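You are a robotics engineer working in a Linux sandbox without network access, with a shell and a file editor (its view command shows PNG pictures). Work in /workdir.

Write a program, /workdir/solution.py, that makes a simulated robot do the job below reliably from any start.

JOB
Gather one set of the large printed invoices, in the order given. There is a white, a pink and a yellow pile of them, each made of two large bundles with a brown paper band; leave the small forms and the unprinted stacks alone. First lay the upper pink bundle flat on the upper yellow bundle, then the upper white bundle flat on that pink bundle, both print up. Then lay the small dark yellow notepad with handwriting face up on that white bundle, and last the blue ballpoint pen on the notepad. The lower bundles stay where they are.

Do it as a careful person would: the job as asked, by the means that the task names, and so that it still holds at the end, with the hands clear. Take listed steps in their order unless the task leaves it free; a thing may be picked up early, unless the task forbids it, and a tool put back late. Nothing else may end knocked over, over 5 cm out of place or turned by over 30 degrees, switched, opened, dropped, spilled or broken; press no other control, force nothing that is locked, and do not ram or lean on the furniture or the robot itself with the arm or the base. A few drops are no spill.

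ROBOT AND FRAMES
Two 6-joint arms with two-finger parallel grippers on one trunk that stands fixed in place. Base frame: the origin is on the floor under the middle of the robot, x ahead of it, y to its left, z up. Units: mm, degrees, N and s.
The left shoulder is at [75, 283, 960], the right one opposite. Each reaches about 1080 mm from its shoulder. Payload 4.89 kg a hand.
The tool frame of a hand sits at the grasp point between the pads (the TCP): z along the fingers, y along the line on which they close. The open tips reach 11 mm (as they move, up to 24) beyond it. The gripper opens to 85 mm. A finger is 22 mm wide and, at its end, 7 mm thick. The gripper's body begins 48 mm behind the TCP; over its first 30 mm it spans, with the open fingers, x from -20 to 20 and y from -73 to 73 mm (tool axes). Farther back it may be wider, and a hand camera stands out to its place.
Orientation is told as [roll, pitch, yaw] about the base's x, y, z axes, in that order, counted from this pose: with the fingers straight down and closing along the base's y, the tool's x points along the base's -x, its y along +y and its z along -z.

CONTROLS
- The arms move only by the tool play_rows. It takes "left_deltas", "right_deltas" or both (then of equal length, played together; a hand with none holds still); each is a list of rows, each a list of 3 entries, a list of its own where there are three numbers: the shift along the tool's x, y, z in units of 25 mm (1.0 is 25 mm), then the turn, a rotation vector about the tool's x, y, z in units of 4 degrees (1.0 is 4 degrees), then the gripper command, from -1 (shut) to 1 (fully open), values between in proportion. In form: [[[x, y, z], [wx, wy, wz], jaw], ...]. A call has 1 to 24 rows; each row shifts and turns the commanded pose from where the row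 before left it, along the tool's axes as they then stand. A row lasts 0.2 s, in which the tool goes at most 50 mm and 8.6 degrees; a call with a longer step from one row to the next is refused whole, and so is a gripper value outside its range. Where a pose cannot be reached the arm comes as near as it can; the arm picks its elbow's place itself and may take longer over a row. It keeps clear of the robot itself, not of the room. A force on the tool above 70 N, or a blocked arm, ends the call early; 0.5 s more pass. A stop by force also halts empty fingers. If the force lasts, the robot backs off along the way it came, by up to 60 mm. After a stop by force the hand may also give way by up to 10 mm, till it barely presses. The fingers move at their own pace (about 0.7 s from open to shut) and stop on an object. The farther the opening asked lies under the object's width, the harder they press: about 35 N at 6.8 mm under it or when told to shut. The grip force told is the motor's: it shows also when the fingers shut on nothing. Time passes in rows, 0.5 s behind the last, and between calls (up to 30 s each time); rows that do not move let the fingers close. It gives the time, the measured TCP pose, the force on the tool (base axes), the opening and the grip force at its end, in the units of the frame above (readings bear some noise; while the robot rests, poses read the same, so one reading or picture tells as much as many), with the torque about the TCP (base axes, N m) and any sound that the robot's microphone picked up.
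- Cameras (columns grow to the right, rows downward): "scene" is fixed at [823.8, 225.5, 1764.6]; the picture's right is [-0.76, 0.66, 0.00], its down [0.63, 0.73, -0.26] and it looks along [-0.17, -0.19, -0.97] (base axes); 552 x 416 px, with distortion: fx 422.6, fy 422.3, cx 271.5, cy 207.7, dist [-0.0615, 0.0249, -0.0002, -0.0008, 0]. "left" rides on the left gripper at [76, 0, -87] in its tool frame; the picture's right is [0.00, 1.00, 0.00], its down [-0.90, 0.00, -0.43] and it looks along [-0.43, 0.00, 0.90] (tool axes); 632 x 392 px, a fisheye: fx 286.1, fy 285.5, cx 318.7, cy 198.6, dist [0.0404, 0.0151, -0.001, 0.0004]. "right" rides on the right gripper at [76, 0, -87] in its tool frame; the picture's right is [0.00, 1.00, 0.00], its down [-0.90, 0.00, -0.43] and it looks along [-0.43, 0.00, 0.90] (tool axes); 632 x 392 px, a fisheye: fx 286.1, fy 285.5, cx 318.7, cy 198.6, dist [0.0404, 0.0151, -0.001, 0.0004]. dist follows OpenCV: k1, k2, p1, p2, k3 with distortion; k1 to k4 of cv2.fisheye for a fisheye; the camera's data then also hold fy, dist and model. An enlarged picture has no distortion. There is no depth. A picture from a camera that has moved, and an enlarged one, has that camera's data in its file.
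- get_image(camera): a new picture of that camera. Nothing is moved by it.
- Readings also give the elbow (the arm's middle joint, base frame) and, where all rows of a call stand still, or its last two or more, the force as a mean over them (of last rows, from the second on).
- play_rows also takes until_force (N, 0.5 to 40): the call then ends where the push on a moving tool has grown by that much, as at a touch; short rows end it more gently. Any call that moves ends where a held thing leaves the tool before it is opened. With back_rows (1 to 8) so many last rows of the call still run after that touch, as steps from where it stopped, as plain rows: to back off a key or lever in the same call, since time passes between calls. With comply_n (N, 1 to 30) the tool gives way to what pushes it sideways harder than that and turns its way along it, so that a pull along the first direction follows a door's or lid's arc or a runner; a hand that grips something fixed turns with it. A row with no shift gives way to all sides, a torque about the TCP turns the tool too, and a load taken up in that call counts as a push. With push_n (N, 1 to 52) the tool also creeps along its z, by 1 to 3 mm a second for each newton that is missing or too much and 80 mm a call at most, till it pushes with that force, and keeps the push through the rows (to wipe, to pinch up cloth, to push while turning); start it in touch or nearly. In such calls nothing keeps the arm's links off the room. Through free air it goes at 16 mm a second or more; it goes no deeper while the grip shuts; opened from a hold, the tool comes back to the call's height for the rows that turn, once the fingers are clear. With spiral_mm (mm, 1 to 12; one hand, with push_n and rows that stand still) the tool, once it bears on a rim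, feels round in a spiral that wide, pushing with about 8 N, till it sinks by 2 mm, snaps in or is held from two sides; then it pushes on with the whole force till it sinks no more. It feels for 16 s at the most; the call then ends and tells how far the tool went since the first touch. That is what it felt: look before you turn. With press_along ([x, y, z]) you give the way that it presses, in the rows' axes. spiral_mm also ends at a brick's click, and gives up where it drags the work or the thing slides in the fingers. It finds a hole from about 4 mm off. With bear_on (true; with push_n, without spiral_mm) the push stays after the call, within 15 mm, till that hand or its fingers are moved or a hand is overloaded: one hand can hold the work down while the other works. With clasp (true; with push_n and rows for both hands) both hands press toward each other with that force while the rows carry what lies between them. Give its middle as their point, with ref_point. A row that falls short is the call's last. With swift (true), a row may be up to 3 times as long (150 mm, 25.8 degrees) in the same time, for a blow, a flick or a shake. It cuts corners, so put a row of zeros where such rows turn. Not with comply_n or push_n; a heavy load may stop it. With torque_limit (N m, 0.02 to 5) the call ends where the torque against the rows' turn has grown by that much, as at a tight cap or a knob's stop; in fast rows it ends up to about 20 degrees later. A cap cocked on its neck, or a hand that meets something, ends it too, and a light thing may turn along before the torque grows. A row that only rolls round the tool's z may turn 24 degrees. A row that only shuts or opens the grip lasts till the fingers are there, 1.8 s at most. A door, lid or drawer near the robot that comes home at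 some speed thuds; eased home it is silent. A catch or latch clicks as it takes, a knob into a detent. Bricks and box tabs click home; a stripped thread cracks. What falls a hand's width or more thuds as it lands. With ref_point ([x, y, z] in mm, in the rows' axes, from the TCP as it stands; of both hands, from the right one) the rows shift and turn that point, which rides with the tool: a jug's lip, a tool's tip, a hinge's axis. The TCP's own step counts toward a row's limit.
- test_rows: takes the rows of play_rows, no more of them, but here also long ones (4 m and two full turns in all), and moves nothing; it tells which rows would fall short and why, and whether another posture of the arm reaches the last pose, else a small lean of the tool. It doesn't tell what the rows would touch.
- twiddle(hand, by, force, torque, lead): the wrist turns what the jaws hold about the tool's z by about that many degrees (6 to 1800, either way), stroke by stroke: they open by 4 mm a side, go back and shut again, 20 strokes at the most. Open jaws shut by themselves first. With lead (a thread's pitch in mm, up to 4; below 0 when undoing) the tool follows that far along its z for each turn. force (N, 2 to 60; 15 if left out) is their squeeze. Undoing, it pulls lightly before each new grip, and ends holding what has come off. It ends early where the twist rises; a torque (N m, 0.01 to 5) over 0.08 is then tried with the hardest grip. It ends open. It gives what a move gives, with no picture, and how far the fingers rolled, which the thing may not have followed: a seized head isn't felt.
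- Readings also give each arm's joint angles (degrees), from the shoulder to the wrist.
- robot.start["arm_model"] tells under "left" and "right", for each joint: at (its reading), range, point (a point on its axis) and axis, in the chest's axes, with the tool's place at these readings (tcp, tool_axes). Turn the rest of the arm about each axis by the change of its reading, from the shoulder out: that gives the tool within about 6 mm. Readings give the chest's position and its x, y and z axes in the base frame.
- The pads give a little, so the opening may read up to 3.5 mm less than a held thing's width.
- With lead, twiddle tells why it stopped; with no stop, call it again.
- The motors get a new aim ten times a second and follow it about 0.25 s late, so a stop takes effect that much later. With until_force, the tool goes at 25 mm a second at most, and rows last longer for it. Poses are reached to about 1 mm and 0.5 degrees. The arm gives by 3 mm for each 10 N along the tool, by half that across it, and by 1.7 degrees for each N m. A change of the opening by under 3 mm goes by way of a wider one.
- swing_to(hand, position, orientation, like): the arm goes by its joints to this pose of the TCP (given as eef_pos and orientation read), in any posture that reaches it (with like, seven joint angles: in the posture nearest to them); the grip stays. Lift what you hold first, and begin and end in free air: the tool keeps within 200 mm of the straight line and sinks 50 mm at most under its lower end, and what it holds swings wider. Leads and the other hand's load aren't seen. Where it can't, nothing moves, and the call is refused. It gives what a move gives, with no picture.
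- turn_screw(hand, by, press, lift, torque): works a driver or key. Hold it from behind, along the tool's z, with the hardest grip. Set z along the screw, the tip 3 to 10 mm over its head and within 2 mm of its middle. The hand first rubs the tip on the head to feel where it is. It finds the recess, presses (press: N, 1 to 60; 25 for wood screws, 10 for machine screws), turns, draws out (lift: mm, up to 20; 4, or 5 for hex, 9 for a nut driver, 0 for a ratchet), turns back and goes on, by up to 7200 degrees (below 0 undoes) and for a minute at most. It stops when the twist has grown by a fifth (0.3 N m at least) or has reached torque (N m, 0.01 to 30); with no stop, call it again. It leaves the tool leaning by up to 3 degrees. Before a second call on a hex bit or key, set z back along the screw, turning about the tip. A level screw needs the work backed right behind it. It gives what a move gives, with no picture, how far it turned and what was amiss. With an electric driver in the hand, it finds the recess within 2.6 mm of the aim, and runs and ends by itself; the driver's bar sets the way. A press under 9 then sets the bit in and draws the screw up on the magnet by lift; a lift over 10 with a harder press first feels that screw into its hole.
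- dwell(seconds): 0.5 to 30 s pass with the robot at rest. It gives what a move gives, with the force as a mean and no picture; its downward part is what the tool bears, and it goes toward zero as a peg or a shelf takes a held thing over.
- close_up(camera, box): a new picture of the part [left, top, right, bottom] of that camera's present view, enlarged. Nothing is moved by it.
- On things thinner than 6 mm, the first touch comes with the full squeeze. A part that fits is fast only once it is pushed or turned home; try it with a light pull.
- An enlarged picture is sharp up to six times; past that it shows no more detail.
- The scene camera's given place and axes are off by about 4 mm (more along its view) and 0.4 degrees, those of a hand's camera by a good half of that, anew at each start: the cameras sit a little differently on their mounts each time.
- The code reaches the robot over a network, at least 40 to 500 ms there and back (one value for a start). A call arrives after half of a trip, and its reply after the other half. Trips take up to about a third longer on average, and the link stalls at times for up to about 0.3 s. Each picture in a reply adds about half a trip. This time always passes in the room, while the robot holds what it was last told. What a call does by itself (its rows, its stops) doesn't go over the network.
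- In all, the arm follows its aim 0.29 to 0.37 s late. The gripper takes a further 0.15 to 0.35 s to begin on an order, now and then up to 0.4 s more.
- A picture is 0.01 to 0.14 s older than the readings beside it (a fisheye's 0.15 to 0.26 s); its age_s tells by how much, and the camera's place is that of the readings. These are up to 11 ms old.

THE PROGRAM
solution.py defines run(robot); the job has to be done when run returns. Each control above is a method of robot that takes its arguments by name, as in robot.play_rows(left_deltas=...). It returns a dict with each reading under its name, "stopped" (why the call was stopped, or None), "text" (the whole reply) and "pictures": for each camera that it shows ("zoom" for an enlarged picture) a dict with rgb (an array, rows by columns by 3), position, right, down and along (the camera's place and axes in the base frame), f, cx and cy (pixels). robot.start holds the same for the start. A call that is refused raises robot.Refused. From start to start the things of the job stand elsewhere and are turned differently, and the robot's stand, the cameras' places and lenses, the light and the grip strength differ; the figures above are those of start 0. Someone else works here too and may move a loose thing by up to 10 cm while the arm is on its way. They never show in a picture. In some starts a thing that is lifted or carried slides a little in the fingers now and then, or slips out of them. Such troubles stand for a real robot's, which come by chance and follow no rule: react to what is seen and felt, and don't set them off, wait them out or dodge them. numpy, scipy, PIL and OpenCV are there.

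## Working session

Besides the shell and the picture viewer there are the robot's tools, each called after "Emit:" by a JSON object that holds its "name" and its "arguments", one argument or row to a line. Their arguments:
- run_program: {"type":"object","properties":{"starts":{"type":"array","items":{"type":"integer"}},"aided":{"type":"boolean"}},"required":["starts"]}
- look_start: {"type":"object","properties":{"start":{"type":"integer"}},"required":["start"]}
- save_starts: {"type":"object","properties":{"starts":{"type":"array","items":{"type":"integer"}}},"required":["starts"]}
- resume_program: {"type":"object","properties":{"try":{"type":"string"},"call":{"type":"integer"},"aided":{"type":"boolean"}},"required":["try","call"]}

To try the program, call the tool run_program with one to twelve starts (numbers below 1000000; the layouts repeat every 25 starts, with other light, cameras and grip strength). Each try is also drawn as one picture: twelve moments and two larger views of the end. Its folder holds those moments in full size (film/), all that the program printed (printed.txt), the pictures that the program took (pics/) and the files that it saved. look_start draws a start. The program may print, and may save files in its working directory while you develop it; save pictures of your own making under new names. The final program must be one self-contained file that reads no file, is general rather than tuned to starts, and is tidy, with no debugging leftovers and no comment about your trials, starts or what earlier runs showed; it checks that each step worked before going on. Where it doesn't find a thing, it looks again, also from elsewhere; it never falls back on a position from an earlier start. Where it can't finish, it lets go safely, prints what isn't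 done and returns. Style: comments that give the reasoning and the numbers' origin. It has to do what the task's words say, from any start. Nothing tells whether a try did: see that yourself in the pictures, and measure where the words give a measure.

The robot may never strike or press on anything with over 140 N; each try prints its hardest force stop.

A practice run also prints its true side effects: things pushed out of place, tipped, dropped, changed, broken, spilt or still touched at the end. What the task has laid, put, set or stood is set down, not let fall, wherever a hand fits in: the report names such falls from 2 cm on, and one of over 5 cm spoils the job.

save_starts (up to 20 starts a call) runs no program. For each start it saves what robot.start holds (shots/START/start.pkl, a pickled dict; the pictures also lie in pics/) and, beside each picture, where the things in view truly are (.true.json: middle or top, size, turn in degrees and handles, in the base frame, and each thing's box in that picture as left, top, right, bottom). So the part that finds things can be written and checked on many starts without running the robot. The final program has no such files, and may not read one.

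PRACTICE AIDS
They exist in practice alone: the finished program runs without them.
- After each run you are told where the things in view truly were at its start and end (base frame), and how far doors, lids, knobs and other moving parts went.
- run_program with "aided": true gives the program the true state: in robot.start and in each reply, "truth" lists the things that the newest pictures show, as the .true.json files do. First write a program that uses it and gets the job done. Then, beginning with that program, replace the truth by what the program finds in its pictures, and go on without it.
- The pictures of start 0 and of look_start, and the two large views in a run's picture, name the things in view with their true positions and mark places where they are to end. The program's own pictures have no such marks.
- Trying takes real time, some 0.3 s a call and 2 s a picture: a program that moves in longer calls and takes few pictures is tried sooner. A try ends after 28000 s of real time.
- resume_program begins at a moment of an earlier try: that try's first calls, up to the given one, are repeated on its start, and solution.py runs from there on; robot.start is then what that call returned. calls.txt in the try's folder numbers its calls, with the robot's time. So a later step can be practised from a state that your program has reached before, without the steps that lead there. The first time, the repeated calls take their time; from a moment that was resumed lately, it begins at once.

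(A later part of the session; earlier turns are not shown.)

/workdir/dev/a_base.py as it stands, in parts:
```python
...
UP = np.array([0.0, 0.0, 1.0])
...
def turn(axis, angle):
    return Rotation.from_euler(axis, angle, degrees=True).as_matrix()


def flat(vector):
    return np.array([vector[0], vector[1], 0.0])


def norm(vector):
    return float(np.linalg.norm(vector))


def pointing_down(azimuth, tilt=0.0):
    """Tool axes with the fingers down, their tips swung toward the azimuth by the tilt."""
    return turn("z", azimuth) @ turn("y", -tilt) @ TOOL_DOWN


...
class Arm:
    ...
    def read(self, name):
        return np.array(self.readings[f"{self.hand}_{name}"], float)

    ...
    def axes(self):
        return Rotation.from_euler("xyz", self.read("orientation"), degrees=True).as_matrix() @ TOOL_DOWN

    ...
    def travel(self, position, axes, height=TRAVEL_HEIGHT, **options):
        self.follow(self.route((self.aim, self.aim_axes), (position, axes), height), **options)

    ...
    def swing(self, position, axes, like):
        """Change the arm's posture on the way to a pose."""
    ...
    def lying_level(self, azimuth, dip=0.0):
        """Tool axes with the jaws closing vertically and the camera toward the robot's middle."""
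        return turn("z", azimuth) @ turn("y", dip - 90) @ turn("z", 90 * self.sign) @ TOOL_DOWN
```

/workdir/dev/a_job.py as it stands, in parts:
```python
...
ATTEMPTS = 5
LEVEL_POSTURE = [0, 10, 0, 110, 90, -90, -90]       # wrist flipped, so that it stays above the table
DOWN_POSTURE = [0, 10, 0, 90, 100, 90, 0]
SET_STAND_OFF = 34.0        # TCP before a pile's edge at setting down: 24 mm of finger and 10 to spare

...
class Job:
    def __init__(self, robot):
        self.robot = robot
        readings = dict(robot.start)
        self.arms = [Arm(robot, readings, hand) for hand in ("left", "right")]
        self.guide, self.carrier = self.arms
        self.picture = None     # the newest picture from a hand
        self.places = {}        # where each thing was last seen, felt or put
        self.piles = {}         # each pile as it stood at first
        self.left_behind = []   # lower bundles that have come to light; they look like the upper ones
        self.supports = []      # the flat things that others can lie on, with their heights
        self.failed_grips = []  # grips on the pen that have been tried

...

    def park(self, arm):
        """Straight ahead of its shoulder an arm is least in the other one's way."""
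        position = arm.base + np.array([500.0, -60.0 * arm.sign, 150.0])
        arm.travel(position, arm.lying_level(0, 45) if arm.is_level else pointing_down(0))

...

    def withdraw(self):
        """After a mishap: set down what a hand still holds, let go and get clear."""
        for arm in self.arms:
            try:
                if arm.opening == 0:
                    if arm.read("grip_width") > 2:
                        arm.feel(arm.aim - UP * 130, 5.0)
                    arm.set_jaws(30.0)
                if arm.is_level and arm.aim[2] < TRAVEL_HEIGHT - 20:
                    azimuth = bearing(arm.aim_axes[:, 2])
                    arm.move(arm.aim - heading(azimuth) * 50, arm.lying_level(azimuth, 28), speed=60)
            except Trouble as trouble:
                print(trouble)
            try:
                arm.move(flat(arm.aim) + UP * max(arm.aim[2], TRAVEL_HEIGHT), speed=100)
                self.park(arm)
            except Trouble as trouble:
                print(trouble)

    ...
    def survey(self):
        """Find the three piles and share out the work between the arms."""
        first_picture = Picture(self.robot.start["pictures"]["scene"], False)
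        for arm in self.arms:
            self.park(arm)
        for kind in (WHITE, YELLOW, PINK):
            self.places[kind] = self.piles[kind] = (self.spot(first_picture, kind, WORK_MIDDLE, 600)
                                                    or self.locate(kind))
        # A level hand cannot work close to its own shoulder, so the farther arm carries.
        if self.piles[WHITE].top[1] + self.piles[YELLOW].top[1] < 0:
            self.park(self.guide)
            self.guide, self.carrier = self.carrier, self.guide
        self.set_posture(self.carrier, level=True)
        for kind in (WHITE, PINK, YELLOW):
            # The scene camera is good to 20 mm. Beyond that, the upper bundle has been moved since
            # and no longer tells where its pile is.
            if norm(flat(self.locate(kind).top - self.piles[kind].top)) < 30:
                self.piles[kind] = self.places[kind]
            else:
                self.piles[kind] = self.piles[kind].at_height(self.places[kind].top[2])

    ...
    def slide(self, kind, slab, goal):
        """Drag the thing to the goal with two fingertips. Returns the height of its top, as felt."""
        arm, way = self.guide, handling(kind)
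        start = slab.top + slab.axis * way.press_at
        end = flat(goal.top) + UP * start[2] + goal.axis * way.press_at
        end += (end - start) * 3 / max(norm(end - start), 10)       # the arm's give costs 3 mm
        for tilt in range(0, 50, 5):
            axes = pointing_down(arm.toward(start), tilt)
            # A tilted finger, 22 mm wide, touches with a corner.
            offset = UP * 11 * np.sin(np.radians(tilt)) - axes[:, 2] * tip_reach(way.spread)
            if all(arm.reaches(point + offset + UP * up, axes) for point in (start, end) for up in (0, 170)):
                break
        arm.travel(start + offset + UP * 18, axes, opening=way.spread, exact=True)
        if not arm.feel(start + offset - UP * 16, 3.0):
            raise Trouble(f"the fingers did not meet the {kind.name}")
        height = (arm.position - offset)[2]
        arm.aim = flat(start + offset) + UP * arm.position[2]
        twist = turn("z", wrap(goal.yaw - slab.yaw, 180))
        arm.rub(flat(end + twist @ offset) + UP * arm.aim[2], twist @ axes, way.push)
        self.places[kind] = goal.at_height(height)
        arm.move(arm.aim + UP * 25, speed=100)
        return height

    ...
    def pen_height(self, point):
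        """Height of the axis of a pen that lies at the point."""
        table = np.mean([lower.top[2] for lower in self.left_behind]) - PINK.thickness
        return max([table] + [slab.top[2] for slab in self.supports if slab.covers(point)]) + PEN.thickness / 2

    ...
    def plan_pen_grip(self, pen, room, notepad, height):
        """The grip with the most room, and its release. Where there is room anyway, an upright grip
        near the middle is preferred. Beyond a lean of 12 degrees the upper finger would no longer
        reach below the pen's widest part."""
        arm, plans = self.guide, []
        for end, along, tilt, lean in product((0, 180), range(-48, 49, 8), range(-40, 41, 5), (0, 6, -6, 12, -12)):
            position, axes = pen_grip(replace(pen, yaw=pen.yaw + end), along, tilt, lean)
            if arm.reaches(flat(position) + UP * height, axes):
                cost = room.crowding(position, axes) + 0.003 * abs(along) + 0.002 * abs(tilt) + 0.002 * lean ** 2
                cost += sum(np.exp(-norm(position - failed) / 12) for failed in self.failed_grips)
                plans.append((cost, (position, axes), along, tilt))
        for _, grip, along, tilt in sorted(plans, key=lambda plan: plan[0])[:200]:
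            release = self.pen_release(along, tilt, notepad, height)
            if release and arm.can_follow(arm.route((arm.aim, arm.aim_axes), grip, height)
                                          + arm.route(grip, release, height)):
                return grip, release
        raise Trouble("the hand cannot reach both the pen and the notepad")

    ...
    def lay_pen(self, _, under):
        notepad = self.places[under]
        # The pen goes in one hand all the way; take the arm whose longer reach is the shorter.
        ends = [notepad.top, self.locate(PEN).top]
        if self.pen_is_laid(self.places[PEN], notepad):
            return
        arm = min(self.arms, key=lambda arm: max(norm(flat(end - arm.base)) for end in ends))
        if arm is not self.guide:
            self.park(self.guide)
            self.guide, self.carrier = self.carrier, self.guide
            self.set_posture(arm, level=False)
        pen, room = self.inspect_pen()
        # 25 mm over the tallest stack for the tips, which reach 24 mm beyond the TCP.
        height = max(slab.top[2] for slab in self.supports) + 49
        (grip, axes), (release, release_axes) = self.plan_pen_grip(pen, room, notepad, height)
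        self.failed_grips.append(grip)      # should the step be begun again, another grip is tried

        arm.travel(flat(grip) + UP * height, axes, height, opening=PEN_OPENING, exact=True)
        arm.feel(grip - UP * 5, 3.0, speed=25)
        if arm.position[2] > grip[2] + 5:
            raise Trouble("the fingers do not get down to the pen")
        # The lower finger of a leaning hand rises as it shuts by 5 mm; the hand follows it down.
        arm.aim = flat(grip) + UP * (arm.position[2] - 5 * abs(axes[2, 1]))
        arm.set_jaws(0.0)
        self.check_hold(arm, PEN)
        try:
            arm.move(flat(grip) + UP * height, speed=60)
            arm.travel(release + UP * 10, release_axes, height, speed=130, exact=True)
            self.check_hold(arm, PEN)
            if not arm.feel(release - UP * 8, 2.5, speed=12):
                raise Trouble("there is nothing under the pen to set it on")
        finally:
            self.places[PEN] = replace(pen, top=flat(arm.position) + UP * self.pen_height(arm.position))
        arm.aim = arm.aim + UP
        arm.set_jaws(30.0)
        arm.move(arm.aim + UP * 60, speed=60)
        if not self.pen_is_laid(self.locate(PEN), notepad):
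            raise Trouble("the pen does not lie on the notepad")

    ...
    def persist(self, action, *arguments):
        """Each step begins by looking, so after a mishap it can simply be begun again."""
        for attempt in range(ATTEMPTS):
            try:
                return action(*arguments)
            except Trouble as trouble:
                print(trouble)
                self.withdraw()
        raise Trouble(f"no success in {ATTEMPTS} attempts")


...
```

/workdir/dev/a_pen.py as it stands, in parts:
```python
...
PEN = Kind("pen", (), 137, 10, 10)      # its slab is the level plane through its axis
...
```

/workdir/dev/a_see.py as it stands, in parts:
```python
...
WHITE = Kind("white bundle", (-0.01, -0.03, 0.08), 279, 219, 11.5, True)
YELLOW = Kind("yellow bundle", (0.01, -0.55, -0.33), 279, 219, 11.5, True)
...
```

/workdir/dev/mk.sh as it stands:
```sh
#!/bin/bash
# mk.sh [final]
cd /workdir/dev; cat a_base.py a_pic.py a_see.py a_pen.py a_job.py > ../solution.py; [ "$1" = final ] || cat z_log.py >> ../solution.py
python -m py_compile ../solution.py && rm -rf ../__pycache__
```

```bash
cd /workdir/dev; python - <<'E'
s=open('a_job.py').read()
old=s[s.index("    def park(self, arm):"):s.index("    def withdraw(self):")]
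new='''    def parking_pose(self, arm, level):
        """The guide waits straight ahead of its shoulder, whose housing is then least in the way of
        a level hand. The other arm waits turned outward, clear of all the guide's views."""
        azimuth = 0.0 if arm is self.guide else 40.0 * arm.sign
        position = arm.base + turn("z", azimuth) @ np.array([500.0, -60.0 * arm.sign, 150.0])
        return position, arm.lying_level(azimuth, 45) if level else pointing_down(azimuth)

    def park(self, arm):
        arm.travel(*self.parking_pose(arm, arm.is_level))

    def set_posture(self, arm, level):
        self.park(arm)
        if arm.is_level != level:
            like = [arm.read("joint angles")[0]] + (LEVEL_POSTURE if level else DOWN_POSTURE)
            arm.swing(*self.parking_pose(arm, level), like)
            arm.is_level = level

    def make_guide(self, arm):
        if arm is not self.guide:
            self.set_posture(arm, level=False)
            self.guide, self.carrier = self.carrier, self.guide
            self.park(self.carrier)

'''
s=s.replace(old,new)
s=s.replace('''LEVEL_POSTURE = [0, 10, 0, 110, 90, -90, -90]       # wrist flipped, so that it stays above the table
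DOWN_POSTURE = [0, 10, 0, 90, 100, 90, 0]
''','''# Joint angles from the second on. For a level hand the wrist is flipped, to stay above the table.
LEVEL_POSTURE = [10, 0, 110, 90, -90, -90]
DOWN_POSTURE = [10, 0, 90, 100, 90, 0]
''')
s=s.replace('''        if self.piles[WHITE].top[1] + self.piles[YELLOW].top[1] < 0:
            self.park(self.guide)
            self.guide, self.carrier = self.carrier, self.guide
        self.set_posture''','''        self.make_guide(self.arms[int(self.piles[WHITE].top[1] + self.piles[YELLOW].top[1] < 0)])
        self.set_posture''')
s=s.replace('''        arm = min(self.arms, key=lambda arm: max(norm(flat(end - arm.base)) for end in ends))
        if arm is not self.guide:
            self.park(self.guide)
            self.guide, self.carrier = self.carrier, self.guide
            self.set_posture(arm, level=False)
''','''        arm = min(self.arms, key=lambda arm: max(norm(flat(end - arm.base)) for end in ends))
        self.make_guide(arm)
''')
s=s.replace('''            self.places[PEN] = replace(pen, top=flat(arm.position) + UP * self.pen_height(arm.position))
''','''            middle = arm.position + arm.axes @ axes.T @ (pen.top - grip)
            self.places[PEN] = replace(pen, top=flat(middle) + UP * self.pen_height(middle))
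''')
s=s.replace("for attempt in range(ATTEMPTS)","for _ in range(ATTEMPTS)")
s=s.replace("self.failed_grips = []  # grips on the pen that have been tried","self.tried_grips = []   # where the pen has been gripped so far")
s=s.replace("for failed in self.failed_grips","for tried in self.tried_grips").replace("position - failed","position - tried").replace("self.failed_grips.append(grip)      #","self.tried_grips.append(grip)       #")
s=s.replace("end += (end - start) * 3 / max(norm(end - start), 10)       # the arm's give costs 3 mm","end += (end - start) * 2 / max(norm(end - start), 10)       # the arm's give costs 2 mm")
open('a_job.py','w').write(s)
E
grep -n "make_guide\|tried" a_job.py; ./mk.sh
```

```text
48:        self.tried_grips = []   # where the pen has been gripped so far
69:    def make_guide(self, arm):
165:        self.make_guide(self.arms[int(self.piles[WHITE].top[1] + self.piles[YELLOW].top[1] < 0)])
345:                cost += sum(np.exp(-norm(position - tried) / 12) for tried in self.tried_grips)
364:        self.make_guide(arm)
369:        self.tried_grips.append(grip)       # should the step be begun again, another grip is tried
```

Emit:
{"name": "run_program", "arguments": {
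  "starts": [40,41,42,43,44,45,46,47]
}}

```text
start 40: the program ran to its end; ended at 375 s after 152 calls; force stops 0; side effects: none; picture: runs/013_start40/film.png
truly, at the start (base frame, mm): banded pink invoice bundle 01257 middle [746.0, 63.0, 777.0], turned -89.0 degrees; banded yellow invoice bundle 01257 middle [738.0, -213.0, 777.0], turned -96.0 degrees; banded white invoice bundle 01257 middle [752.0, 291.0, 778.0], turned -90.0 degrees; yellow notepad middle [975.0, 101.0, 842.0], turned -90.0 degrees; blue ballpoint pen middle [923.0, 212.0, 766.0], turned -106.0 degrees; banded white invoice bundle 01401 middle [750.0, 290.0, 766.0], turned -90.0 degrees; banded yellow invoice bundle 01401 middle [739.0, -212.0, 766.0], turned -96.0 degrees; banded pink invoice bundle 01401 middle [748.0, 64.0, 766.0], turned -89.0 degrees
truly, at the end (base frame, mm): banded pink invoice bundle 01257 middle [738.0, -215.0, 788.0], turned -96.0 degrees; banded yellow invoice bundle 01257 middle [739.0, -213.0, 777.0], turned -95.0 degrees; banded white invoice bundle 01257 middle [736.0, -216.0, 800.0], turned -97.0 degrees; yellow notepad middle [737.0, -217.0, 809.0], turned -97.0 degrees; blue ballpoint pen middle [734.0, -215.0, 817.0], turned -97.0 degrees; black rag middle [660.0, -778.0, 772.0], its own corners [[591.0, -825.0, 763.0], [731.0, -821.0, 764.0], [722.0, -730.0, 761.0], [587.0, -739.0, 757.0]], 66% lying open; banded white invoice bundle 01401 middle [750.0, 290.0, 766.0], turned -90.0 degrees; blank white slip stack middle [722.0, -659.0, 776.0], turned -98.0 degrees; red rag middle [628.0, -883.0, 770.0], its own corners [[614.0, -812.0, 762.0], [619.0, -954.0, 762.0], [648.0, -949.0, 765.0], [647.0, -817.0, 766.0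]], 68% lying open; topmost face-down pink sheet 01250 middle [771.0, -570.0, 794.0], its own corners [[609.0, -641.0, 793.0], [662.0, -432.0, 795.0], [932.0, -499.0, 794.0], [880.0, -709.0, 790.0]], 100% lying open; face-down yellow sheet 01250 middle [770.0, -569.0, 794.0], its own corners [[609.0, -640.0, 793.0], [661.0, -431.0, 795.0], [932.0, -498.0, 794.0], [880.0, -708.0, 790.0]], 100% lying open; face-down white sheet 01250 middle [770.0, -568.0, 794.0], its own corners [[608.0, -639.0, 793.0], [661.0, -430.0, 794.0], [931.0, -497.0, 793.0], [879.0, -707.0, 789.0]], 100% lying open
The set is gathered.

start 41: the program ran to its end; ended at 380 s after 157 calls; force stops 0; side effects: none; picture: runs/013_start41/film.png
truly, at the start (base frame, mm): banded pink invoice bundle 01257 middle [746.0, 13.0, 777.0], turned -89.0 degrees; banded yellow invoice bundle 01257 middle [738.0, -263.0, 777.0], turned -96.0 degrees; banded white invoice bundle 01257 middle [752.0, 241.0, 778.0], turned -90.0 degrees; yellow notepad middle [975.0, 51.0, 842.0], turned -90.0 degrees; blue ballpoint pen middle [923.0, 162.0, 766.0], turned -106.0 degrees; banded yellow invoice bundle 01401 middle [739.0, -262.0, 766.0], turned -96.0 degrees; banded white invoice bundle 01401 middle [750.0, 240.0, 766.0], turned -90.0 degrees; gathered invoice stack middle [755.0, -518.0, 784.0], turned -96.0 degrees; face-down pink sheet 01248 middle [762.0, -524.0, 793.0], its own corners [[613.0, -618.0, 793.0], [633.0, -403.0, 793.0], [911.0, -430.0, 793.0], [890.0, -645.0, 793.0]], 100% lying open; banded pink invoice bundle 01401 middle [748.0, 14.0, 766.0], turned -89.0 degrees; gathered invoice stack middle [748.0, -512.0, 768.0], turned -97.0 degrees; face-down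 yellow sheet 01249 middle [766.0, -547.0, 794.0], its own corners [[606.0, -621.0, 794.0], [654.0, -411.0, 793.0], [926.0, -473.0, 793.0], [877.0, -684.0, 792.0]], 100% lying open; face-down pink sheet 01249 middle [753.0, -553.0, 794.0], its own corners [[593.0, -627.0, 794.0], [641.0, -417.0, 794.0], [913.0, -479.0, 794.0], [864.0, -690.0, 792.0]], 100% lying open; face-down white sheet 01249 middle [768.0, -580.0, 793.0], its own corners [[613.0, -665.0, 793.0], [647.0, -452.0, 793.0], [923.0, -495.0, 793.0], [889.0, -709.0, 791.0]], 100% lying open
truly, at the end (base frame, mm): banded pink invoice bundle 01257 middle [740.0, -262.0, 788.0], turned -96.0 degrees; banded yellow invoice bundle 01257 middle [739.0, -263.0, 777.0], turned -95.0 degrees; banded white invoice bundle 01257 middle [742.0, -260.0, 800.0], turned -95.0 degrees; yellow notepad middle [737.0, -258.0, 809.0], turned -96.0 degrees; blue ballpoint pen middle [737.0, -258.0, 817.0], turned -97.0 degrees; black rag middle [660.0, -828.0, 772.0], its own corners [[590.0, -875.0, 763.0], [731.0, -871.0, 764.0], [722.0, -780.0, 761.0], [587.0, -789.0, 757.0]], 66% lying open; blank white slip stack middle [722.0, -709.0, 776.0], turned -98.0 degrees; banded white invoice bundle 01401 middle [750.0, 240.0, 766.0], turned -90.0 degrees; topmost face-down pink sheet 01250 middle [771.0, -620.0, 794.0], its own corners [[609.0, -691.0, 793.0], [662.0, -482.0, 795.0], [932.0, -549.0, 794.0], [880.0, -759.0, 790.0]], 100% lying open; face-down yellow sheet 01250 middle [770.0, -619.0, 794.0], its own corners [[609.0, -690.0, 793.0], [661.0, -481.0, 795.0], [932.0, -548.0, 794.0], [880.0, -758.0, 790.0]], 100% lying open; face-down white sheet 01250 middle [770.0, -618.0, 794.0], its own corners [[608.0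, -689.0, 793.0], [661.0, -480.0, 794.0], [931.0, -547.0, 793.0], [879.0, -757.0, 789.0]], 100% lying open; face-down pink sheet 01249 middle [753.0, -553.0, 794.0], its own corners [[593.0, -627.0, 794.0], [641.0, -417.0, 794.0], [913.0, -479.0, 794.0], [864.0, -690.0, 792.0]], 100% lying open; red rag middle [628.0, -933.0, 770.0], its own corners [[614.0, -862.0, 762.0], [619.0, -1004.0, 762.0], [648.0, -999.0, 765.0], [646.0, -867.0, 766.0]], 68% lying open; face-down white sheet 01249 middle [768.0, -580.0, 793.0], its own corners [[613.0, -665.0, 793.0], [647.0, -452.0, 793.0], [923.0, -495.0, 793.0], [889.0, -709.0, 791.0]], 100% lying open; face-down yellow sheet 01249 middle [766.0, -547.0, 794.0], its own corners [[606.0, -621.0, 794.0], [654.0, -411.0, 793.0], [926.0, -473.0, 793.0], [877.0, -684.0, 792.0]], 100% lying open
The set is gathered.

start 42: the program ran to its end; ended at 368 s after 156 calls; force stops 0; side effects: none; picture: runs/013_start42/film.png
truly, at the start (base frame, mm): banded pink invoice bundle 01257 middle [696.0, -37.0, 777.0], turned -89.0 degrees; banded yellow invoice bundle 01257 middle [688.0, -313.0, 777.0], turned -96.0 degrees; banded white invoice bundle 01257 middle [702.0, 191.0, 778.0], turned -90.0 degrees; yellow notepad middle [925.0, 1.0, 842.0], turned -90.0 degrees; blue ballpoint pen middle [873.0, 112.0, 766.0], turned -106.0 degrees; banded white invoice bundle 01401 middle [700.0, 190.0, 766.0], turned -90.0 degrees; banded yellow invoice bundle 01401 middle [689.0, -312.0, 766.0], turned -96.0 degrees; banded pink invoice bundle 01401 middle [697.0, -36.0, 766.0], turned -89.0 degrees; small clear cup middle [922.0, 212.0, 778.0], turned -90.0 degrees
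truly, at the end (base frame, mm): banded pink invoice bundle 01257 middle [691.0, -312.0, 788.0], turned -95.0 degrees; banded yellow invoice bundle 01257 middle [689.0, -313.0, 777.0], turned -95.0 degrees; banded white invoice bundle 01257 middle [690.0, -312.0, 800.0], turned -96.0 degrees; yellow notepad middle [684.0, -313.0, 809.0], turned -93.0 degrees; blue ballpoint pen middle [683.0, -311.0, 817.0], turned -94.0 degrees; blank white slip stack middle [672.0, -759.0, 776.0], turned -98.0 degrees; topmost face-down pink sheet 01250 middle [721.0, -670.0, 794.0], its own corners [[559.0, -741.0, 793.0], [612.0, -532.0, 795.0], [882.0, -599.0, 794.0], [830.0, -809.0, 790.0]], 100% lying open; face-down pink sheet 01249 middle [703.0, -603.0, 794.0], its own corners [[543.0, -677.0, 794.0], [591.0, -467.0, 794.0], [863.0, -529.0, 794.0], [814.0, -740.0, 792.0]], 100% lying open; face-down yellow sheet 01250 middle [720.0, -669.0, 794.0], its own corners [[559.0, -740.0, 793.0], [611.0, -531.0, 795.0], [882.0, -598.0, 794.0], [830.0, -808.0, 790.0]], 100% lying open; face-down white sheet 01250 middle [720.0, -668.0, 794.0], its own corners [[558.0, -739.0, 793.0], [611.0, -530.0, 794.0], [881.0, -597.0, 793.0], [829.0, -807.0, 789.0]], 100% lying open; face-down white sheet 01249 middle [718.0, -630.0, 793.0], its own corners [[563.0, -715.0, 793.0], [597.0, -502.0, 793.0], [873.0, -545.0, 793.0], [839.0, -759.0, 791.0]], 100% lying open; black rag middle [610.0, -878.0, 772.0], its own corners [[540.0, -925.0, 763.0], [681.0, -921.0, 764.0], [672.0, -830.0, 761.0], [537.0, -839.0, 757.0]], 66% lying open; face-down yellow sheet 01249 middle [716.0, -597.0, 794.0], its own corners [[556.0, -671.0, 794.0], [604.0, -461.0, 793.0], [876.0, -523.0, 793.0], [827.0, -734.0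, 792.0]], 100% lying open; banded white invoice bundle 01401 middle [700.0, 190.0, 766.0], turned -90.0 degrees; face-down pink sheet 01248 middle [712.0, -574.0, 793.0], its own corners [[563.0, -668.0, 793.0], [583.0, -453.0, 793.0], [861.0, -480.0, 793.0], [840.0, -695.0, 793.0]], 100% lying open; gathered invoice stack middle [705.0, -568.0, 784.0], turned -96.0 degrees
The set is gathered.

start 43: the program ran to its end; ended at 387 s after 160 calls; force stops 0; side effects: none; picture: runs/013_start43/film.png
truly, at the start (base frame, mm): banded pink invoice bundle 01257 middle [696.0, 63.0, 777.0], turned -89.0 degrees; banded yellow invoice bundle 01257 middle [688.0, -213.0, 777.0], turned -96.0 degrees; banded white invoice bundle 01257 middle [702.0, 291.0, 778.0], turned -90.0 degrees; yellow notepad middle [925.0, 101.0, 842.0], turned -90.0 degrees; blue ballpoint pen middle [873.0, 212.0, 766.0], turned -106.0 degrees; banded yellow invoice bundle 01401 middle [689.0, -212.0, 766.0], turned -96.0 degrees; banded white invoice bundle 01401 middle [700.0, 290.0, 766.0], turned -90.0 degrees; gathered invoice stack middle [705.0, -468.0, 784.0], turned -96.0 degrees; face-down pink sheet 01248 middle [712.0, -474.0, 793.0], its own corners [[563.0, -568.0, 793.0], [583.0, -353.0, 793.0], [861.0, -380.0, 793.0], [840.0, -595.0, 793.0]], 100% lying open; gathered invoice stack middle [698.0, -462.0, 768.0], turned -97.0 degrees; banded pink invoice bundle 01401 middle [698.0, 64.0, 766.0], turned -89.0 degrees; face-down pink sheet 01249 middle [703.0, -503.0, 794.0], its own corners [[543.0, -577.0, 794.0], [591.0, -367.0, 794.0], [863.0, -429.0, 794.0], [814.0, -640.0, 792.0]], 100% lying open; face-down yellow sheet 01249 middle [716.0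, -497.0, 794.0], its own corners [[556.0, -571.0, 794.0], [604.0, -361.0, 793.0], [876.0, -423.0, 793.0], [827.0, -634.0, 792.0]], 100% lying open
truly, at the end (base frame, mm): banded pink invoice bundle 01257 middle [687.0, -215.0, 788.0], turned -96.0 degrees; banded yellow invoice bundle 01257 middle [689.0, -213.0, 777.0], turned -95.0 degrees; banded white invoice bundle 01257 middle [686.0, -216.0, 800.0], turned -96.0 degrees; yellow notepad middle [689.0, -220.0, 809.0], turned -97.0 degrees; blue ballpoint pen middle [682.0, -223.0, 817.0], turned -97.0 degrees; black rag middle [610.0, -778.0, 772.0], its own corners [[541.0, -825.0, 763.0], [681.0, -821.0, 764.0], [672.0, -730.0, 761.0], [537.0, -739.0, 757.0]], 66% lying open; banded white invoice bundle 01401 middle [700.0, 290.0, 766.0], turned -90.0 degrees; blank white slip stack middle [672.0, -659.0, 776.0], turned -98.0 degrees; red rag middle [578.0, -883.0, 770.0], its own corners [[564.0, -812.0, 762.0], [569.0, -954.0, 762.0], [598.0, -949.0, 765.0], [597.0, -817.0, 766.0]], 68% lying open; topmost face-down pink sheet 01250 middle [721.0, -570.0, 794.0], its own corners [[559.0, -641.0, 793.0], [612.0, -432.0, 795.0], [882.0, -499.0, 794.0], [830.0, -709.0, 790.0]], 100% lying open; face-down yellow sheet 01250 middle [720.0, -569.0, 794.0], its own corners [[559.0, -640.0, 793.0], [611.0, -431.0, 795.0], [882.0, -498.0, 794.0], [830.0, -708.0, 790.0]], 100% lying open; face-down white sheet 01250 middle [720.0, -568.0, 794.0], its own corners [[558.0, -639.0, 793.0], [611.0, -430.0, 794.0], [881.0, -497.0, 793.0], [829.0, -707.0, 789.0]], 100% lying open; face-down white sheet 01249 middle [718.0, -530.0, 793.0], its own corners [[563.0, -615.0, 793.0], [597.0, -402.0, 793.0], [873.0, -445.0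, 793.0], [839.0, -659.0, 791.0]], 100% lying open; face-down pink sheet 01249 middle [703.0, -503.0, 794.0], its own corners [[543.0, -577.0, 794.0], [591.0, -367.0, 794.0], [863.0, -429.0, 794.0], [814.0, -640.0, 792.0]], 100% lying open; paper clip middle [723.0, -790.0, 761.0], turned -150.0 degrees; flowered rag middle [652.0, -897.0, 759.0], its own corners [[613.0, -813.0, 767.0], [608.0, -946.0, 707.0], [685.0, -944.0, 698.0], [686.0, -813.0, 763.0]], 55% lying open
The set is gathered.

start 44: the program ran to its end; ended at 458 s after 177 calls; force stops 0; side effects: none; picture: runs/013_start44/film.png
truly, at the start (base frame, mm): banded pink invoice bundle 01257 middle [696.0, 13.0, 777.0], turned -89.0 degrees; banded yellow invoice bundle 01257 middle [688.0, -263.0, 777.0], turned -96.0 degrees; banded white invoice bundle 01257 middle [702.0, 241.0, 778.0], turned -90.0 degrees; yellow notepad middle [925.0, 51.0, 842.0], turned -90.0 degrees; blue ballpoint pen middle [873.0, 162.0, 766.0], turned -106.0 degrees; banded yellow invoice bundle 01401 middle [689.0, -262.0, 766.0], turned -96.0 degrees; banded white invoice bundle 01401 middle [700.0, 240.0, 766.0], turned -90.0 degrees; banded pink invoice bundle 01401 middle [698.0, 14.0, 766.0], turned -89.0 degrees; small clear cup middle [922.0, 262.0, 778.0], turned -90.0 degrees; gathered invoice stack middle [705.0, -518.0, 784.0], turned -96.0 degrees; gathered invoice stack middle [698.0, -512.0, 768.0], turned -97.0 degrees; face-down pink sheet 01248 middle [712.0, -524.0, 793.0], its own corners [[563.0, -618.0, 793.0], [583.0, -403.0, 793.0], [861.0, -430.0, 793.0], [840.0, -645.0, 793.0]], 100% lying open; green rag middle [1006.0, 430.0, 776.0], its own corners [[907.0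, 569.0, 763.0], [915.0, 296.0, 761.0], [1113.0, 316.0, 761.0], [1106.0, 559.0, 761.0]], 56% lying open; face-down yellow sheet 01249 middle [716.0, -547.0, 794.0], its own corners [[556.0, -621.0, 794.0], [604.0, -411.0, 793.0], [876.0, -473.0, 793.0], [827.0, -684.0, 792.0]], 100% lying open; face-down pink sheet 01249 middle [703.0, -553.0, 794.0], its own corners [[543.0, -627.0, 794.0], [591.0, -417.0, 794.0], [863.0, -479.0, 794.0], [814.0, -690.0, 792.0]], 100% lying open
truly, at the end (base frame, mm): banded pink invoice bundle 01257 middle [688.0, -262.0, 788.0], turned -95.0 degrees; banded yellow invoice bundle 01257 middle [689.0, -263.0, 777.0], turned -95.0 degrees; banded white invoice bundle 01257 middle [690.0, -261.0, 800.0], turned -95.0 degrees; yellow notepad middle [692.0, -261.0, 809.0], turned -94.0 degrees; blue ballpoint pen middle [688.0, -262.0, 817.0], turned -95.0 degrees; blank white slip stack middle [672.0, -709.0, 776.0], turned -98.0 degrees; black rag middle [610.0, -828.0, 772.0], its own corners [[540.0, -875.0, 763.0], [681.0, -871.0, 764.0], [672.0, -780.0, 761.0], [537.0, -789.0, 757.0]], 66% lying open; banded white invoice bundle 01401 middle [700.0, 240.0, 766.0], turned -90.0 degrees; topmost face-down pink sheet 01250 middle [721.0, -620.0, 794.0], its own corners [[559.0, -691.0, 793.0], [612.0, -482.0, 795.0], [882.0, -549.0, 794.0], [830.0, -759.0, 790.0]], 100% lying open; face-down yellow sheet 01250 middle [720.0, -619.0, 794.0], its own corners [[559.0, -690.0, 793.0], [611.0, -481.0, 795.0], [882.0, -548.0, 794.0], [830.0, -758.0, 790.0]], 100% lying open; face-down white sheet 01250 middle [720.0, -618.0, 794.0], its own corners [[558.0, -689.0, 793.0], [611.0, -480.0, 794.0], [881.0, -547.0, 793.0], [829.0, -757.0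, 789.0]], 100% lying open; face-down pink sheet 01249 middle [703.0, -553.0, 794.0], its own corners [[543.0, -627.0, 794.0], [591.0, -417.0, 794.0], [863.0, -479.0, 794.0], [814.0, -690.0, 792.0]], 100% lying open; face-down white sheet 01249 middle [718.0, -580.0, 793.0], its own corners [[563.0, -665.0, 793.0], [597.0, -452.0, 793.0], [873.0, -495.0, 793.0], [839.0, -709.0, 791.0]], 100% lying open; face-down yellow sheet 01249 middle [716.0, -547.0, 794.0], its own corners [[556.0, -621.0, 794.0], [604.0, -411.0, 793.0], [876.0, -473.0, 793.0], [827.0, -684.0, 792.0]], 100% lying open; red rag middle [578.0, -933.0, 770.0], its own corners [[564.0, -862.0, 762.0], [569.0, -1004.0, 762.0], [598.0, -999.0, 765.0], [596.0, -867.0, 766.0]], 68% lying open; face-down pink sheet 01248 middle [712.0, -524.0, 793.0], its own corners [[563.0, -618.0, 793.0], [583.0, -403.0, 793.0], [861.0, -430.0, 793.0], [840.0, -645.0, 793.0]], 100% lying open
The set is gathered.

start 45: the program ran to its end; ended at 392 s after 153 calls; force stops 0; side effects: none; picture: runs/013_start45/film.png
truly, at the start (base frame, mm): banded pink invoice bundle 01257 middle [696.0, 63.0, 777.0], turned -89.0 degrees; banded yellow invoice bundle 01257 middle [688.0, -213.0, 777.0], turned -96.0 degrees; banded white invoice bundle 01257 middle [702.0, 291.0, 778.0], turned -90.0 degrees; yellow notepad middle [925.0, 101.0, 842.0], turned -90.0 degrees; blue ballpoint pen middle [873.0, 212.0, 766.0], turned -106.0 degrees; banded white invoice bundle 01401 middle [700.0, 290.0, 766.0], turned -90.0 degrees; banded yellow invoice bundle 01401 middle [689.0, -212.0, 766.0], turned -96.0 degrees; small clear cup middle [922.0, 312.0, 778.0], turned -90.0 degrees; banded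 pink invoice bundle 01401 middle [698.0, 64.0, 766.0], turned -89.0 degrees; gathered invoice stack middle [705.0, -468.0, 784.0], turned -96.0 degrees; face-down pink sheet 01248 middle [712.0, -474.0, 793.0], its own corners [[563.0, -568.0, 793.0], [583.0, -353.0, 793.0], [861.0, -380.0, 793.0], [840.0, -595.0, 793.0]], 100% lying open; gathered invoice stack middle [698.0, -462.0, 768.0], turned -97.0 degrees; face-down pink sheet 01249 middle [703.0, -503.0, 794.0], its own corners [[543.0, -577.0, 794.0], [591.0, -367.0, 794.0], [863.0, -429.0, 794.0], [814.0, -640.0, 792.0]], 100% lying open; face-down yellow sheet 01249 middle [716.0, -497.0, 794.0], its own corners [[556.0, -571.0, 794.0], [604.0, -361.0, 793.0], [876.0, -423.0, 793.0], [827.0, -634.0, 792.0]], 100% lying open; face-down white sheet 01249 middle [718.0, -530.0, 793.0], its own corners [[563.0, -615.0, 793.0], [597.0, -402.0, 793.0], [873.0, -445.0, 793.0], [839.0, -659.0, 791.0]], 100% lying open; green rag middle [1006.0, 480.0, 776.0], its own corners [[907.0, 619.0, 763.0], [915.0, 346.0, 761.0], [1113.0, 366.0, 761.0], [1106.0, 609.0, 761.0]], 56% lying open
truly, at the end (base frame, mm): banded pink invoice bundle 01257 middle [688.0, -215.0, 788.0], turned -96.0 degrees; banded yellow invoice bundle 01257 middle [689.0, -213.0, 777.0], turned -95.0 degrees; banded white invoice bundle 01257 middle [688.0, -215.0, 800.0], turned -96.0 degrees; yellow notepad middle [690.0, -216.0, 809.0], turned -96.0 degrees; blue ballpoint pen middle [687.0, -219.0, 817.0], turned -96.0 degrees; black rag middle [610.0, -778.0, 772.0], its own corners [[541.0, -825.0, 763.0], [681.0, -821.0, 764.0], [672.0, -730.0, 761.0], [537.0, -739.0, 757.0]], 66% lying open; banded white invoice bundle 01401 middle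 [700.0, 290.0, 766.0], turned -90.0 degrees; blank white slip stack middle [672.0, -659.0, 776.0], turned -98.0 degrees; red rag middle [578.0, -883.0, 770.0], its own corners [[564.0, -812.0, 762.0], [569.0, -954.0, 762.0], [598.0, -949.0, 765.0], [597.0, -817.0, 766.0]], 68% lying open; topmost face-down pink sheet 01250 middle [721.0, -570.0, 794.0], its own corners [[559.0, -641.0, 793.0], [612.0, -432.0, 795.0], [882.0, -499.0, 794.0], [830.0, -709.0, 790.0]], 100% lying open; face-down yellow sheet 01250 middle [720.0, -569.0, 794.0], its own corners [[559.0, -640.0, 793.0], [611.0, -431.0, 795.0], [882.0, -498.0, 794.0], [830.0, -708.0, 790.0]], 100% lying open; face-down white sheet 01250 middle [720.0, -568.0, 794.0], its own corners [[558.0, -639.0, 793.0], [611.0, -430.0, 794.0], [881.0, -497.0, 793.0], [829.0, -707.0, 789.0]], 100% lying open; face-down white sheet 01249 middle [718.0, -530.0, 793.0], its own corners [[563.0, -615.0, 793.0], [597.0, -402.0, 793.0], [873.0, -445.0, 793.0], [839.0, -659.0, 791.0]], 100% lying open; face-down pink sheet 01249 middle [703.0, -503.0, 794.0], its own corners [[543.0, -577.0, 794.0], [591.0, -367.0, 794.0], [863.0, -429.0, 794.0], [814.0, -640.0, 792.0]], 100% lying open; paper clip middle [723.0, -790.0, 761.0], turned -150.0 degrees; flowered rag middle [652.0, -897.0, 759.0], its own corners [[613.0, -813.0, 767.0], [608.0, -946.0, 707.0], [685.0, -944.0, 698.0], [686.0, -813.0, 763.0]], 55% lying open
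The set is gathered.

start 46: the program ran to its end; ended at 427 s after 176 calls; force stops 0; side effects: none; picture: runs/013_start46/film.png
truly, at the start (base frame, mm): banded pink invoice bundle 01257 middle [696.0, 13.0, 777.0], turned -89.0 degrees; banded yellow invoice bundle 01257 middle [688.0, -263.0, 777.0], turned -96.0 degrees; banded white invoice bundle 01257 middle [702.0, 241.0, 778.0], turned -90.0 degrees; yellow notepad middle [925.0, 51.0, 842.0], turned -90.0 degrees; blue ballpoint pen middle [873.0, 162.0, 766.0], turned -106.0 degrees; banded yellow invoice bundle 01401 middle [689.0, -262.0, 766.0], turned -96.0 degrees; banded white invoice bundle 01401 middle [700.0, 240.0, 766.0], turned -90.0 degrees; banded pink invoice bundle 01401 middle [698.0, 14.0, 766.0], turned -89.0 degrees; gathered invoice stack middle [705.0, -518.0, 784.0], turned -96.0 degrees; face-down pink sheet 01248 middle [712.0, -524.0, 793.0], its own corners [[563.0, -618.0, 793.0], [583.0, -403.0, 793.0], [861.0, -430.0, 793.0], [840.0, -645.0, 793.0]], 100% lying open; gathered invoice stack middle [698.0, -512.0, 768.0], turned -97.0 degrees; face-down yellow sheet 01249 middle [716.0, -547.0, 794.0], its own corners [[556.0, -621.0, 794.0], [604.0, -411.0, 793.0], [876.0, -473.0, 793.0], [827.0, -684.0, 792.0]], 100% lying open; face-down pink sheet 01249 middle [703.0, -553.0, 794.0], its own corners [[543.0, -627.0, 794.0], [591.0, -417.0, 794.0], [863.0, -479.0, 794.0], [814.0, -690.0, 792.0]], 100% lying open; face-down white sheet 01249 middle [718.0, -580.0, 793.0], its own corners [[563.0, -665.0, 793.0], [597.0, -452.0, 793.0], [873.0, -495.0, 793.0], [839.0, -709.0, 791.0]], 100% lying open; small clear cup middle [922.0, 262.0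, 778.0], turned -90.0 degrees; face-down white sheet 01250 middle [720.0, -618.0, 794.0], its own corners [[558.0, -689.0, 793.0], [611.0, -480.0, 794.0], [881.0, -547.0, 793.0], [829.0, -757.0, 789.0]], 100% lying open
truly, at the end (base frame, mm): banded pink invoice bundle 01257 middle [688.0, -261.0, 788.0], turned -96.0 degrees; banded yellow invoice bundle 01257 middle [689.0, -263.0, 777.0], turned -95.0 degrees; banded white invoice bundle 01257 middle [688.0, -261.0, 800.0], turned -96.0 degrees; yellow notepad middle [692.0, -261.0, 809.0], turned -95.0 degrees; blue ballpoint pen middle [690.0, -258.0, 817.0], turned -95.0 degrees; blank white slip stack middle [672.0, -709.0, 776.0], turned -98.0 degrees; black rag middle [610.0, -828.0, 772.0], its own corners [[540.0, -875.0, 763.0], [681.0, -871.0, 764.0], [672.0, -780.0, 761.0], [537.0, -789.0, 757.0]], 66% lying open; banded white invoice bundle 01401 middle [700.0, 240.0, 766.0], turned -90.0 degrees; topmost face-down pink sheet 01250 middle [721.0, -620.0, 794.0], its own corners [[559.0, -691.0, 793.0], [612.0, -482.0, 795.0], [882.0, -549.0, 794.0], [830.0, -759.0, 790.0]], 100% lying open; face-down yellow sheet 01250 middle [720.0, -619.0, 794.0], its own corners [[559.0, -690.0, 793.0], [611.0, -481.0, 795.0], [882.0, -548.0, 794.0], [830.0, -758.0, 790.0]], 100% lying open; face-down white sheet 01250 middle [720.0, -618.0, 794.0], its own corners [[558.0, -689.0, 793.0], [611.0, -480.0, 794.0], [881.0, -547.0, 793.0], [829.0, -757.0, 789.0]], 100% lying open; face-down pink sheet 01249 middle [703.0, -553.0, 794.0], its own corners [[543.0, -627.0, 794.0], [591.0, -417.0, 794.0], [863.0, -479.0, 794.0], [814.0, -690.0, 792.0]], 100% lying open; face-down white sheet 01249 middle [718.0,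 -580.0, 793.0], its own corners [[563.0, -665.0, 793.0], [597.0, -452.0, 793.0], [873.0, -495.0, 793.0], [839.0, -709.0, 791.0]], 100% lying open; face-down yellow sheet 01249 middle [716.0, -547.0, 794.0], its own corners [[556.0, -621.0, 794.0], [604.0, -411.0, 793.0], [876.0, -473.0, 793.0], [827.0, -684.0, 792.0]], 100% lying open; red rag middle [578.0, -933.0, 770.0], its own corners [[564.0, -862.0, 762.0], [569.0, -1004.0, 762.0], [598.0, -999.0, 765.0], [596.0, -867.0, 766.0]], 68% lying open; face-down pink sheet 01248 middle [712.0, -524.0, 793.0], its own corners [[563.0, -618.0, 793.0], [583.0, -403.0, 793.0], [861.0, -430.0, 793.0], [840.0, -645.0, 793.0]], 100% lying open
The set is gathered.

start 47: the program ran to its end; ended at 387 s after 165 calls; force stops 0; side effects: none; picture: runs/013_start47/film.png
truly, at the start (base frame, mm): banded pink invoice bundle 01257 middle [696.0, 63.0, 777.0], turned -89.0 degrees; banded yellow invoice bundle 01257 middle [688.0, -213.0, 777.0], turned -96.0 degrees; banded white invoice bundle 01257 middle [702.0, 291.0, 778.0], turned -90.0 degrees; yellow notepad middle [925.0, 101.0, 842.0], turned -90.0 degrees; blue ballpoint pen middle [873.0, 212.0, 766.0], turned -106.0 degrees; banded white invoice bundle 01401 middle [700.0, 290.0, 766.0], turned -90.0 degrees; banded yellow invoice bundle 01401 middle [689.0, -212.0, 766.0], turned -96.0 degrees; banded pink invoice bundle 01401 middle [698.0, 64.0, 766.0], turned -89.0 degrees; face-down pink sheet 01248 middle [712.0, -474.0, 793.0], its own corners [[563.0, -568.0, 793.0], [583.0, -353.0, 793.0], [861.0, -380.0, 793.0], [840.0, -595.0, 793.0]], 100% lying open; gathered invoice stack middle [705.0, -468.0, 784.0], turned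 -96.0 degrees; gathered invoice stack middle [698.0, -462.0, 768.0], turned -97.0 degrees; face-down pink sheet 01249 middle [703.0, -503.0, 794.0], its own corners [[543.0, -577.0, 794.0], [591.0, -367.0, 794.0], [863.0, -429.0, 794.0], [814.0, -640.0, 792.0]], 100% lying open; face-down yellow sheet 01249 middle [716.0, -497.0, 794.0], its own corners [[556.0, -571.0, 794.0], [604.0, -361.0, 793.0], [876.0, -423.0, 793.0], [827.0, -634.0, 792.0]], 100% lying open
truly, at the end (base frame, mm): banded pink invoice bundle 01257 middle [689.0, -215.0, 788.0], turned -95.0 degrees; banded yellow invoice bundle 01257 middle [689.0, -213.0, 777.0], turned -95.0 degrees; banded white invoice bundle 01257 middle [689.0, -216.0, 800.0], turned -96.0 degrees; yellow notepad middle [692.0, -217.0, 809.0], turned -96.0 degrees; blue ballpoint pen middle [690.0, -217.0, 817.0], turned -96.0 degrees; black rag middle [610.0, -778.0, 772.0], its own corners [[541.0, -825.0, 763.0], [681.0, -821.0, 764.0], [672.0, -730.0, 761.0], [537.0, -739.0, 757.0]], 66% lying open; banded white invoice bundle 01401 middle [700.0, 290.0, 766.0], turned -90.0 degrees; blank white slip stack middle [672.0, -659.0, 776.0], turned -98.0 degrees; red rag middle [578.0, -883.0, 770.0], its own corners [[564.0, -812.0, 762.0], [569.0, -954.0, 762.0], [598.0, -949.0, 765.0], [597.0, -817.0, 766.0]], 68% lying open; topmost face-down pink sheet 01250 middle [721.0, -570.0, 794.0], its own corners [[559.0, -641.0, 793.0], [612.0, -432.0, 795.0], [882.0, -499.0, 794.0], [830.0, -709.0, 790.0]], 100% lying open; face-down yellow sheet 01250 middle [720.0, -569.0, 794.0], its own corners [[559.0, -640.0, 793.0], [611.0, -431.0, 795.0], [882.0, -498.0, 794.0], [830.0, -708.0, 790.0]], 100% lying open; face-down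 white sheet 01250 middle [720.0, -568.0, 794.0], its own corners [[558.0, -639.0, 793.0], [611.0, -430.0, 794.0], [881.0, -497.0, 793.0], [829.0, -707.0, 789.0]], 100% lying open; face-down white sheet 01249 middle [718.0, -530.0, 793.0], its own corners [[563.0, -615.0, 793.0], [597.0, -402.0, 793.0], [873.0, -445.0, 793.0], [839.0, -659.0, 791.0]], 100% lying open; face-down pink sheet 01249 middle [703.0, -503.0, 794.0], its own corners [[543.0, -577.0, 794.0], [591.0, -367.0, 794.0], [863.0, -429.0, 794.0], [814.0, -640.0, 792.0]], 100% lying open; paper clip middle [723.0, -790.0, 761.0], turned -150.0 degrees; flowered rag middle [652.0, -897.0, 759.0], its own corners [[613.0, -813.0, 767.0], [608.0, -946.0, 707.0], [685.0, -944.0, 698.0], [686.0, -813.0, 763.0]], 55% lying open
The set is gathered.
```

```bash
cd /workdir; for s in 40 41 42 43 44 45 46 47; do echo "== $s"; grep -E 'PRINT|STOPPED|!!|crowding|check_hold' runs/013_start$s/log.txt | cut -c1-150 | awk '{print $1,$2,$3,$4,$5,$NF}' | tr '\n' ';'; echo; grep -c ' slide (' runs/013_start$s/log.txt; done
```

```text
== 40
66 check_hold (right, pink bundle) w10.5;77 check_hold (right, pink bundle) w11.2;155 check_hold (right, white bundle) w11.7;169 check_hold (right, white bundle) w11.7;248 check_hold (right, notepad) -> w6.0;263 check_hold (right, notepad) -> w6.0;324 crowding 0.07   0.07;342 check_hold (left, pen) -> w9.6;353 check_hold (left, pen) -> w9.6;375 PRINT The set is gathered.;
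6
== 41
72 check_hold (left, pink bundle) w10.5;82 check_hold (left, pink bundle) w11.4;156 check_hold (left, white bundle) w11.8;170 check_hold (left, white bundle) w11.8;245 check_hold (left, notepad) -> w6.0;260 check_hold (left, notepad) -> w6.0;330 crowding 0.09   0.09;348 check_hold (left, pen) -> w10.0;358 check_hold (left, pen) -> w9.9;380 PRINT The set is gathered.;
6
== 42
71 check_hold (left, pink bundle) w10.9;81 check_hold (left, pink bundle) w10.9;152 check_hold (left, white bundle) w11.6;166 check_hold (left, white bundle) w11.6;238 check_hold (left, notepad) -> w6.0;252 check_hold (left, notepad) -> w6.0;320 crowding 0.09   0.09;337 check_hold (left, pen) -> w9.7;347 check_hold (left, pen) -> w9.7;368 PRINT The set is gathered.;
6
== 43
67 check_hold (right, pink bundle) w10.7;78 check_hold (right, pink bundle) w10.7;152 check_hold (right, white bundle) w11.5;166 check_hold (right, white bundle) w11.5;264 check_hold (right, notepad) -> w6.0;278 check_hold (right, notepad) -> w6.0;336 crowding 0.08   0.08;354 check_hold (left, pen) -> w9.6;365 check_hold (left, pen) -> w9.6;387 PRINT The set is gathered.;
7
== 44
81 check_hold (left, pink bundle) w10.8;92 check_hold (left, pink bundle) w10.8;174 check_hold (left, white bundle) w11.8;189 check_hold (left, white bundle) w11.8;312 check_hold (left, notepad) -> w6.3;328 check_hold (left, notepad) -> w6.3;404 crowding 0.09   0.09;423 check_hold (left, pen) -> w9.5;434 check_hold (left, pen) -> w9.5;458 PRINT The set is gathered.;
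6
== 45
71 check_hold (right, pink bundle) w10.9;82 check_hold (right, pink bundle) w10.9;164 check_hold (right, white bundle) w11.6;178 check_hold (right, white bundle) w11.6;262 check_hold (right, notepad) -> w6.2;278 check_hold (right, notepad) -> w6.2;340 crowding 0.09   0.09;358 check_hold (left, pen) -> w9.6;369 check_hold (left, pen) -> w9.6;392 PRINT The set is gathered.;
6
== 46
74 check_hold (left, pink bundle) w11.0;84 check_hold (left, pink bundle) w11.2;162 check_hold (left, white bundle) w11.9;177 check_hold (left, white bundle) w11.9;290 check_hold (left, notepad) -> w5.9;305 check_hold (left, notepad) -> w5.9;377 crowding 0.10   0.10;395 check_hold (left, pen) -> w9.8;405 check_hold (left, pen) -> w9.8;427 PRINT The set is gathered.;
6
== 47
64 check_hold (right, pink bundle) w10.8;74 check_hold (right, pink bundle) w11.2;149 check_hold (right, white bundle) w11.5;162 check_hold (right, white bundle) w11.5;266 check_hold (right, notepad) -> w5.9;280 check_hold (right, notepad) -> w5.9;338 crowding 0.11   0.11;355 check_hold (left, pen) -> w9.6;366 check_hold (left, pen) -> w9.6;387 PRINT The set is gathered.;
8
```

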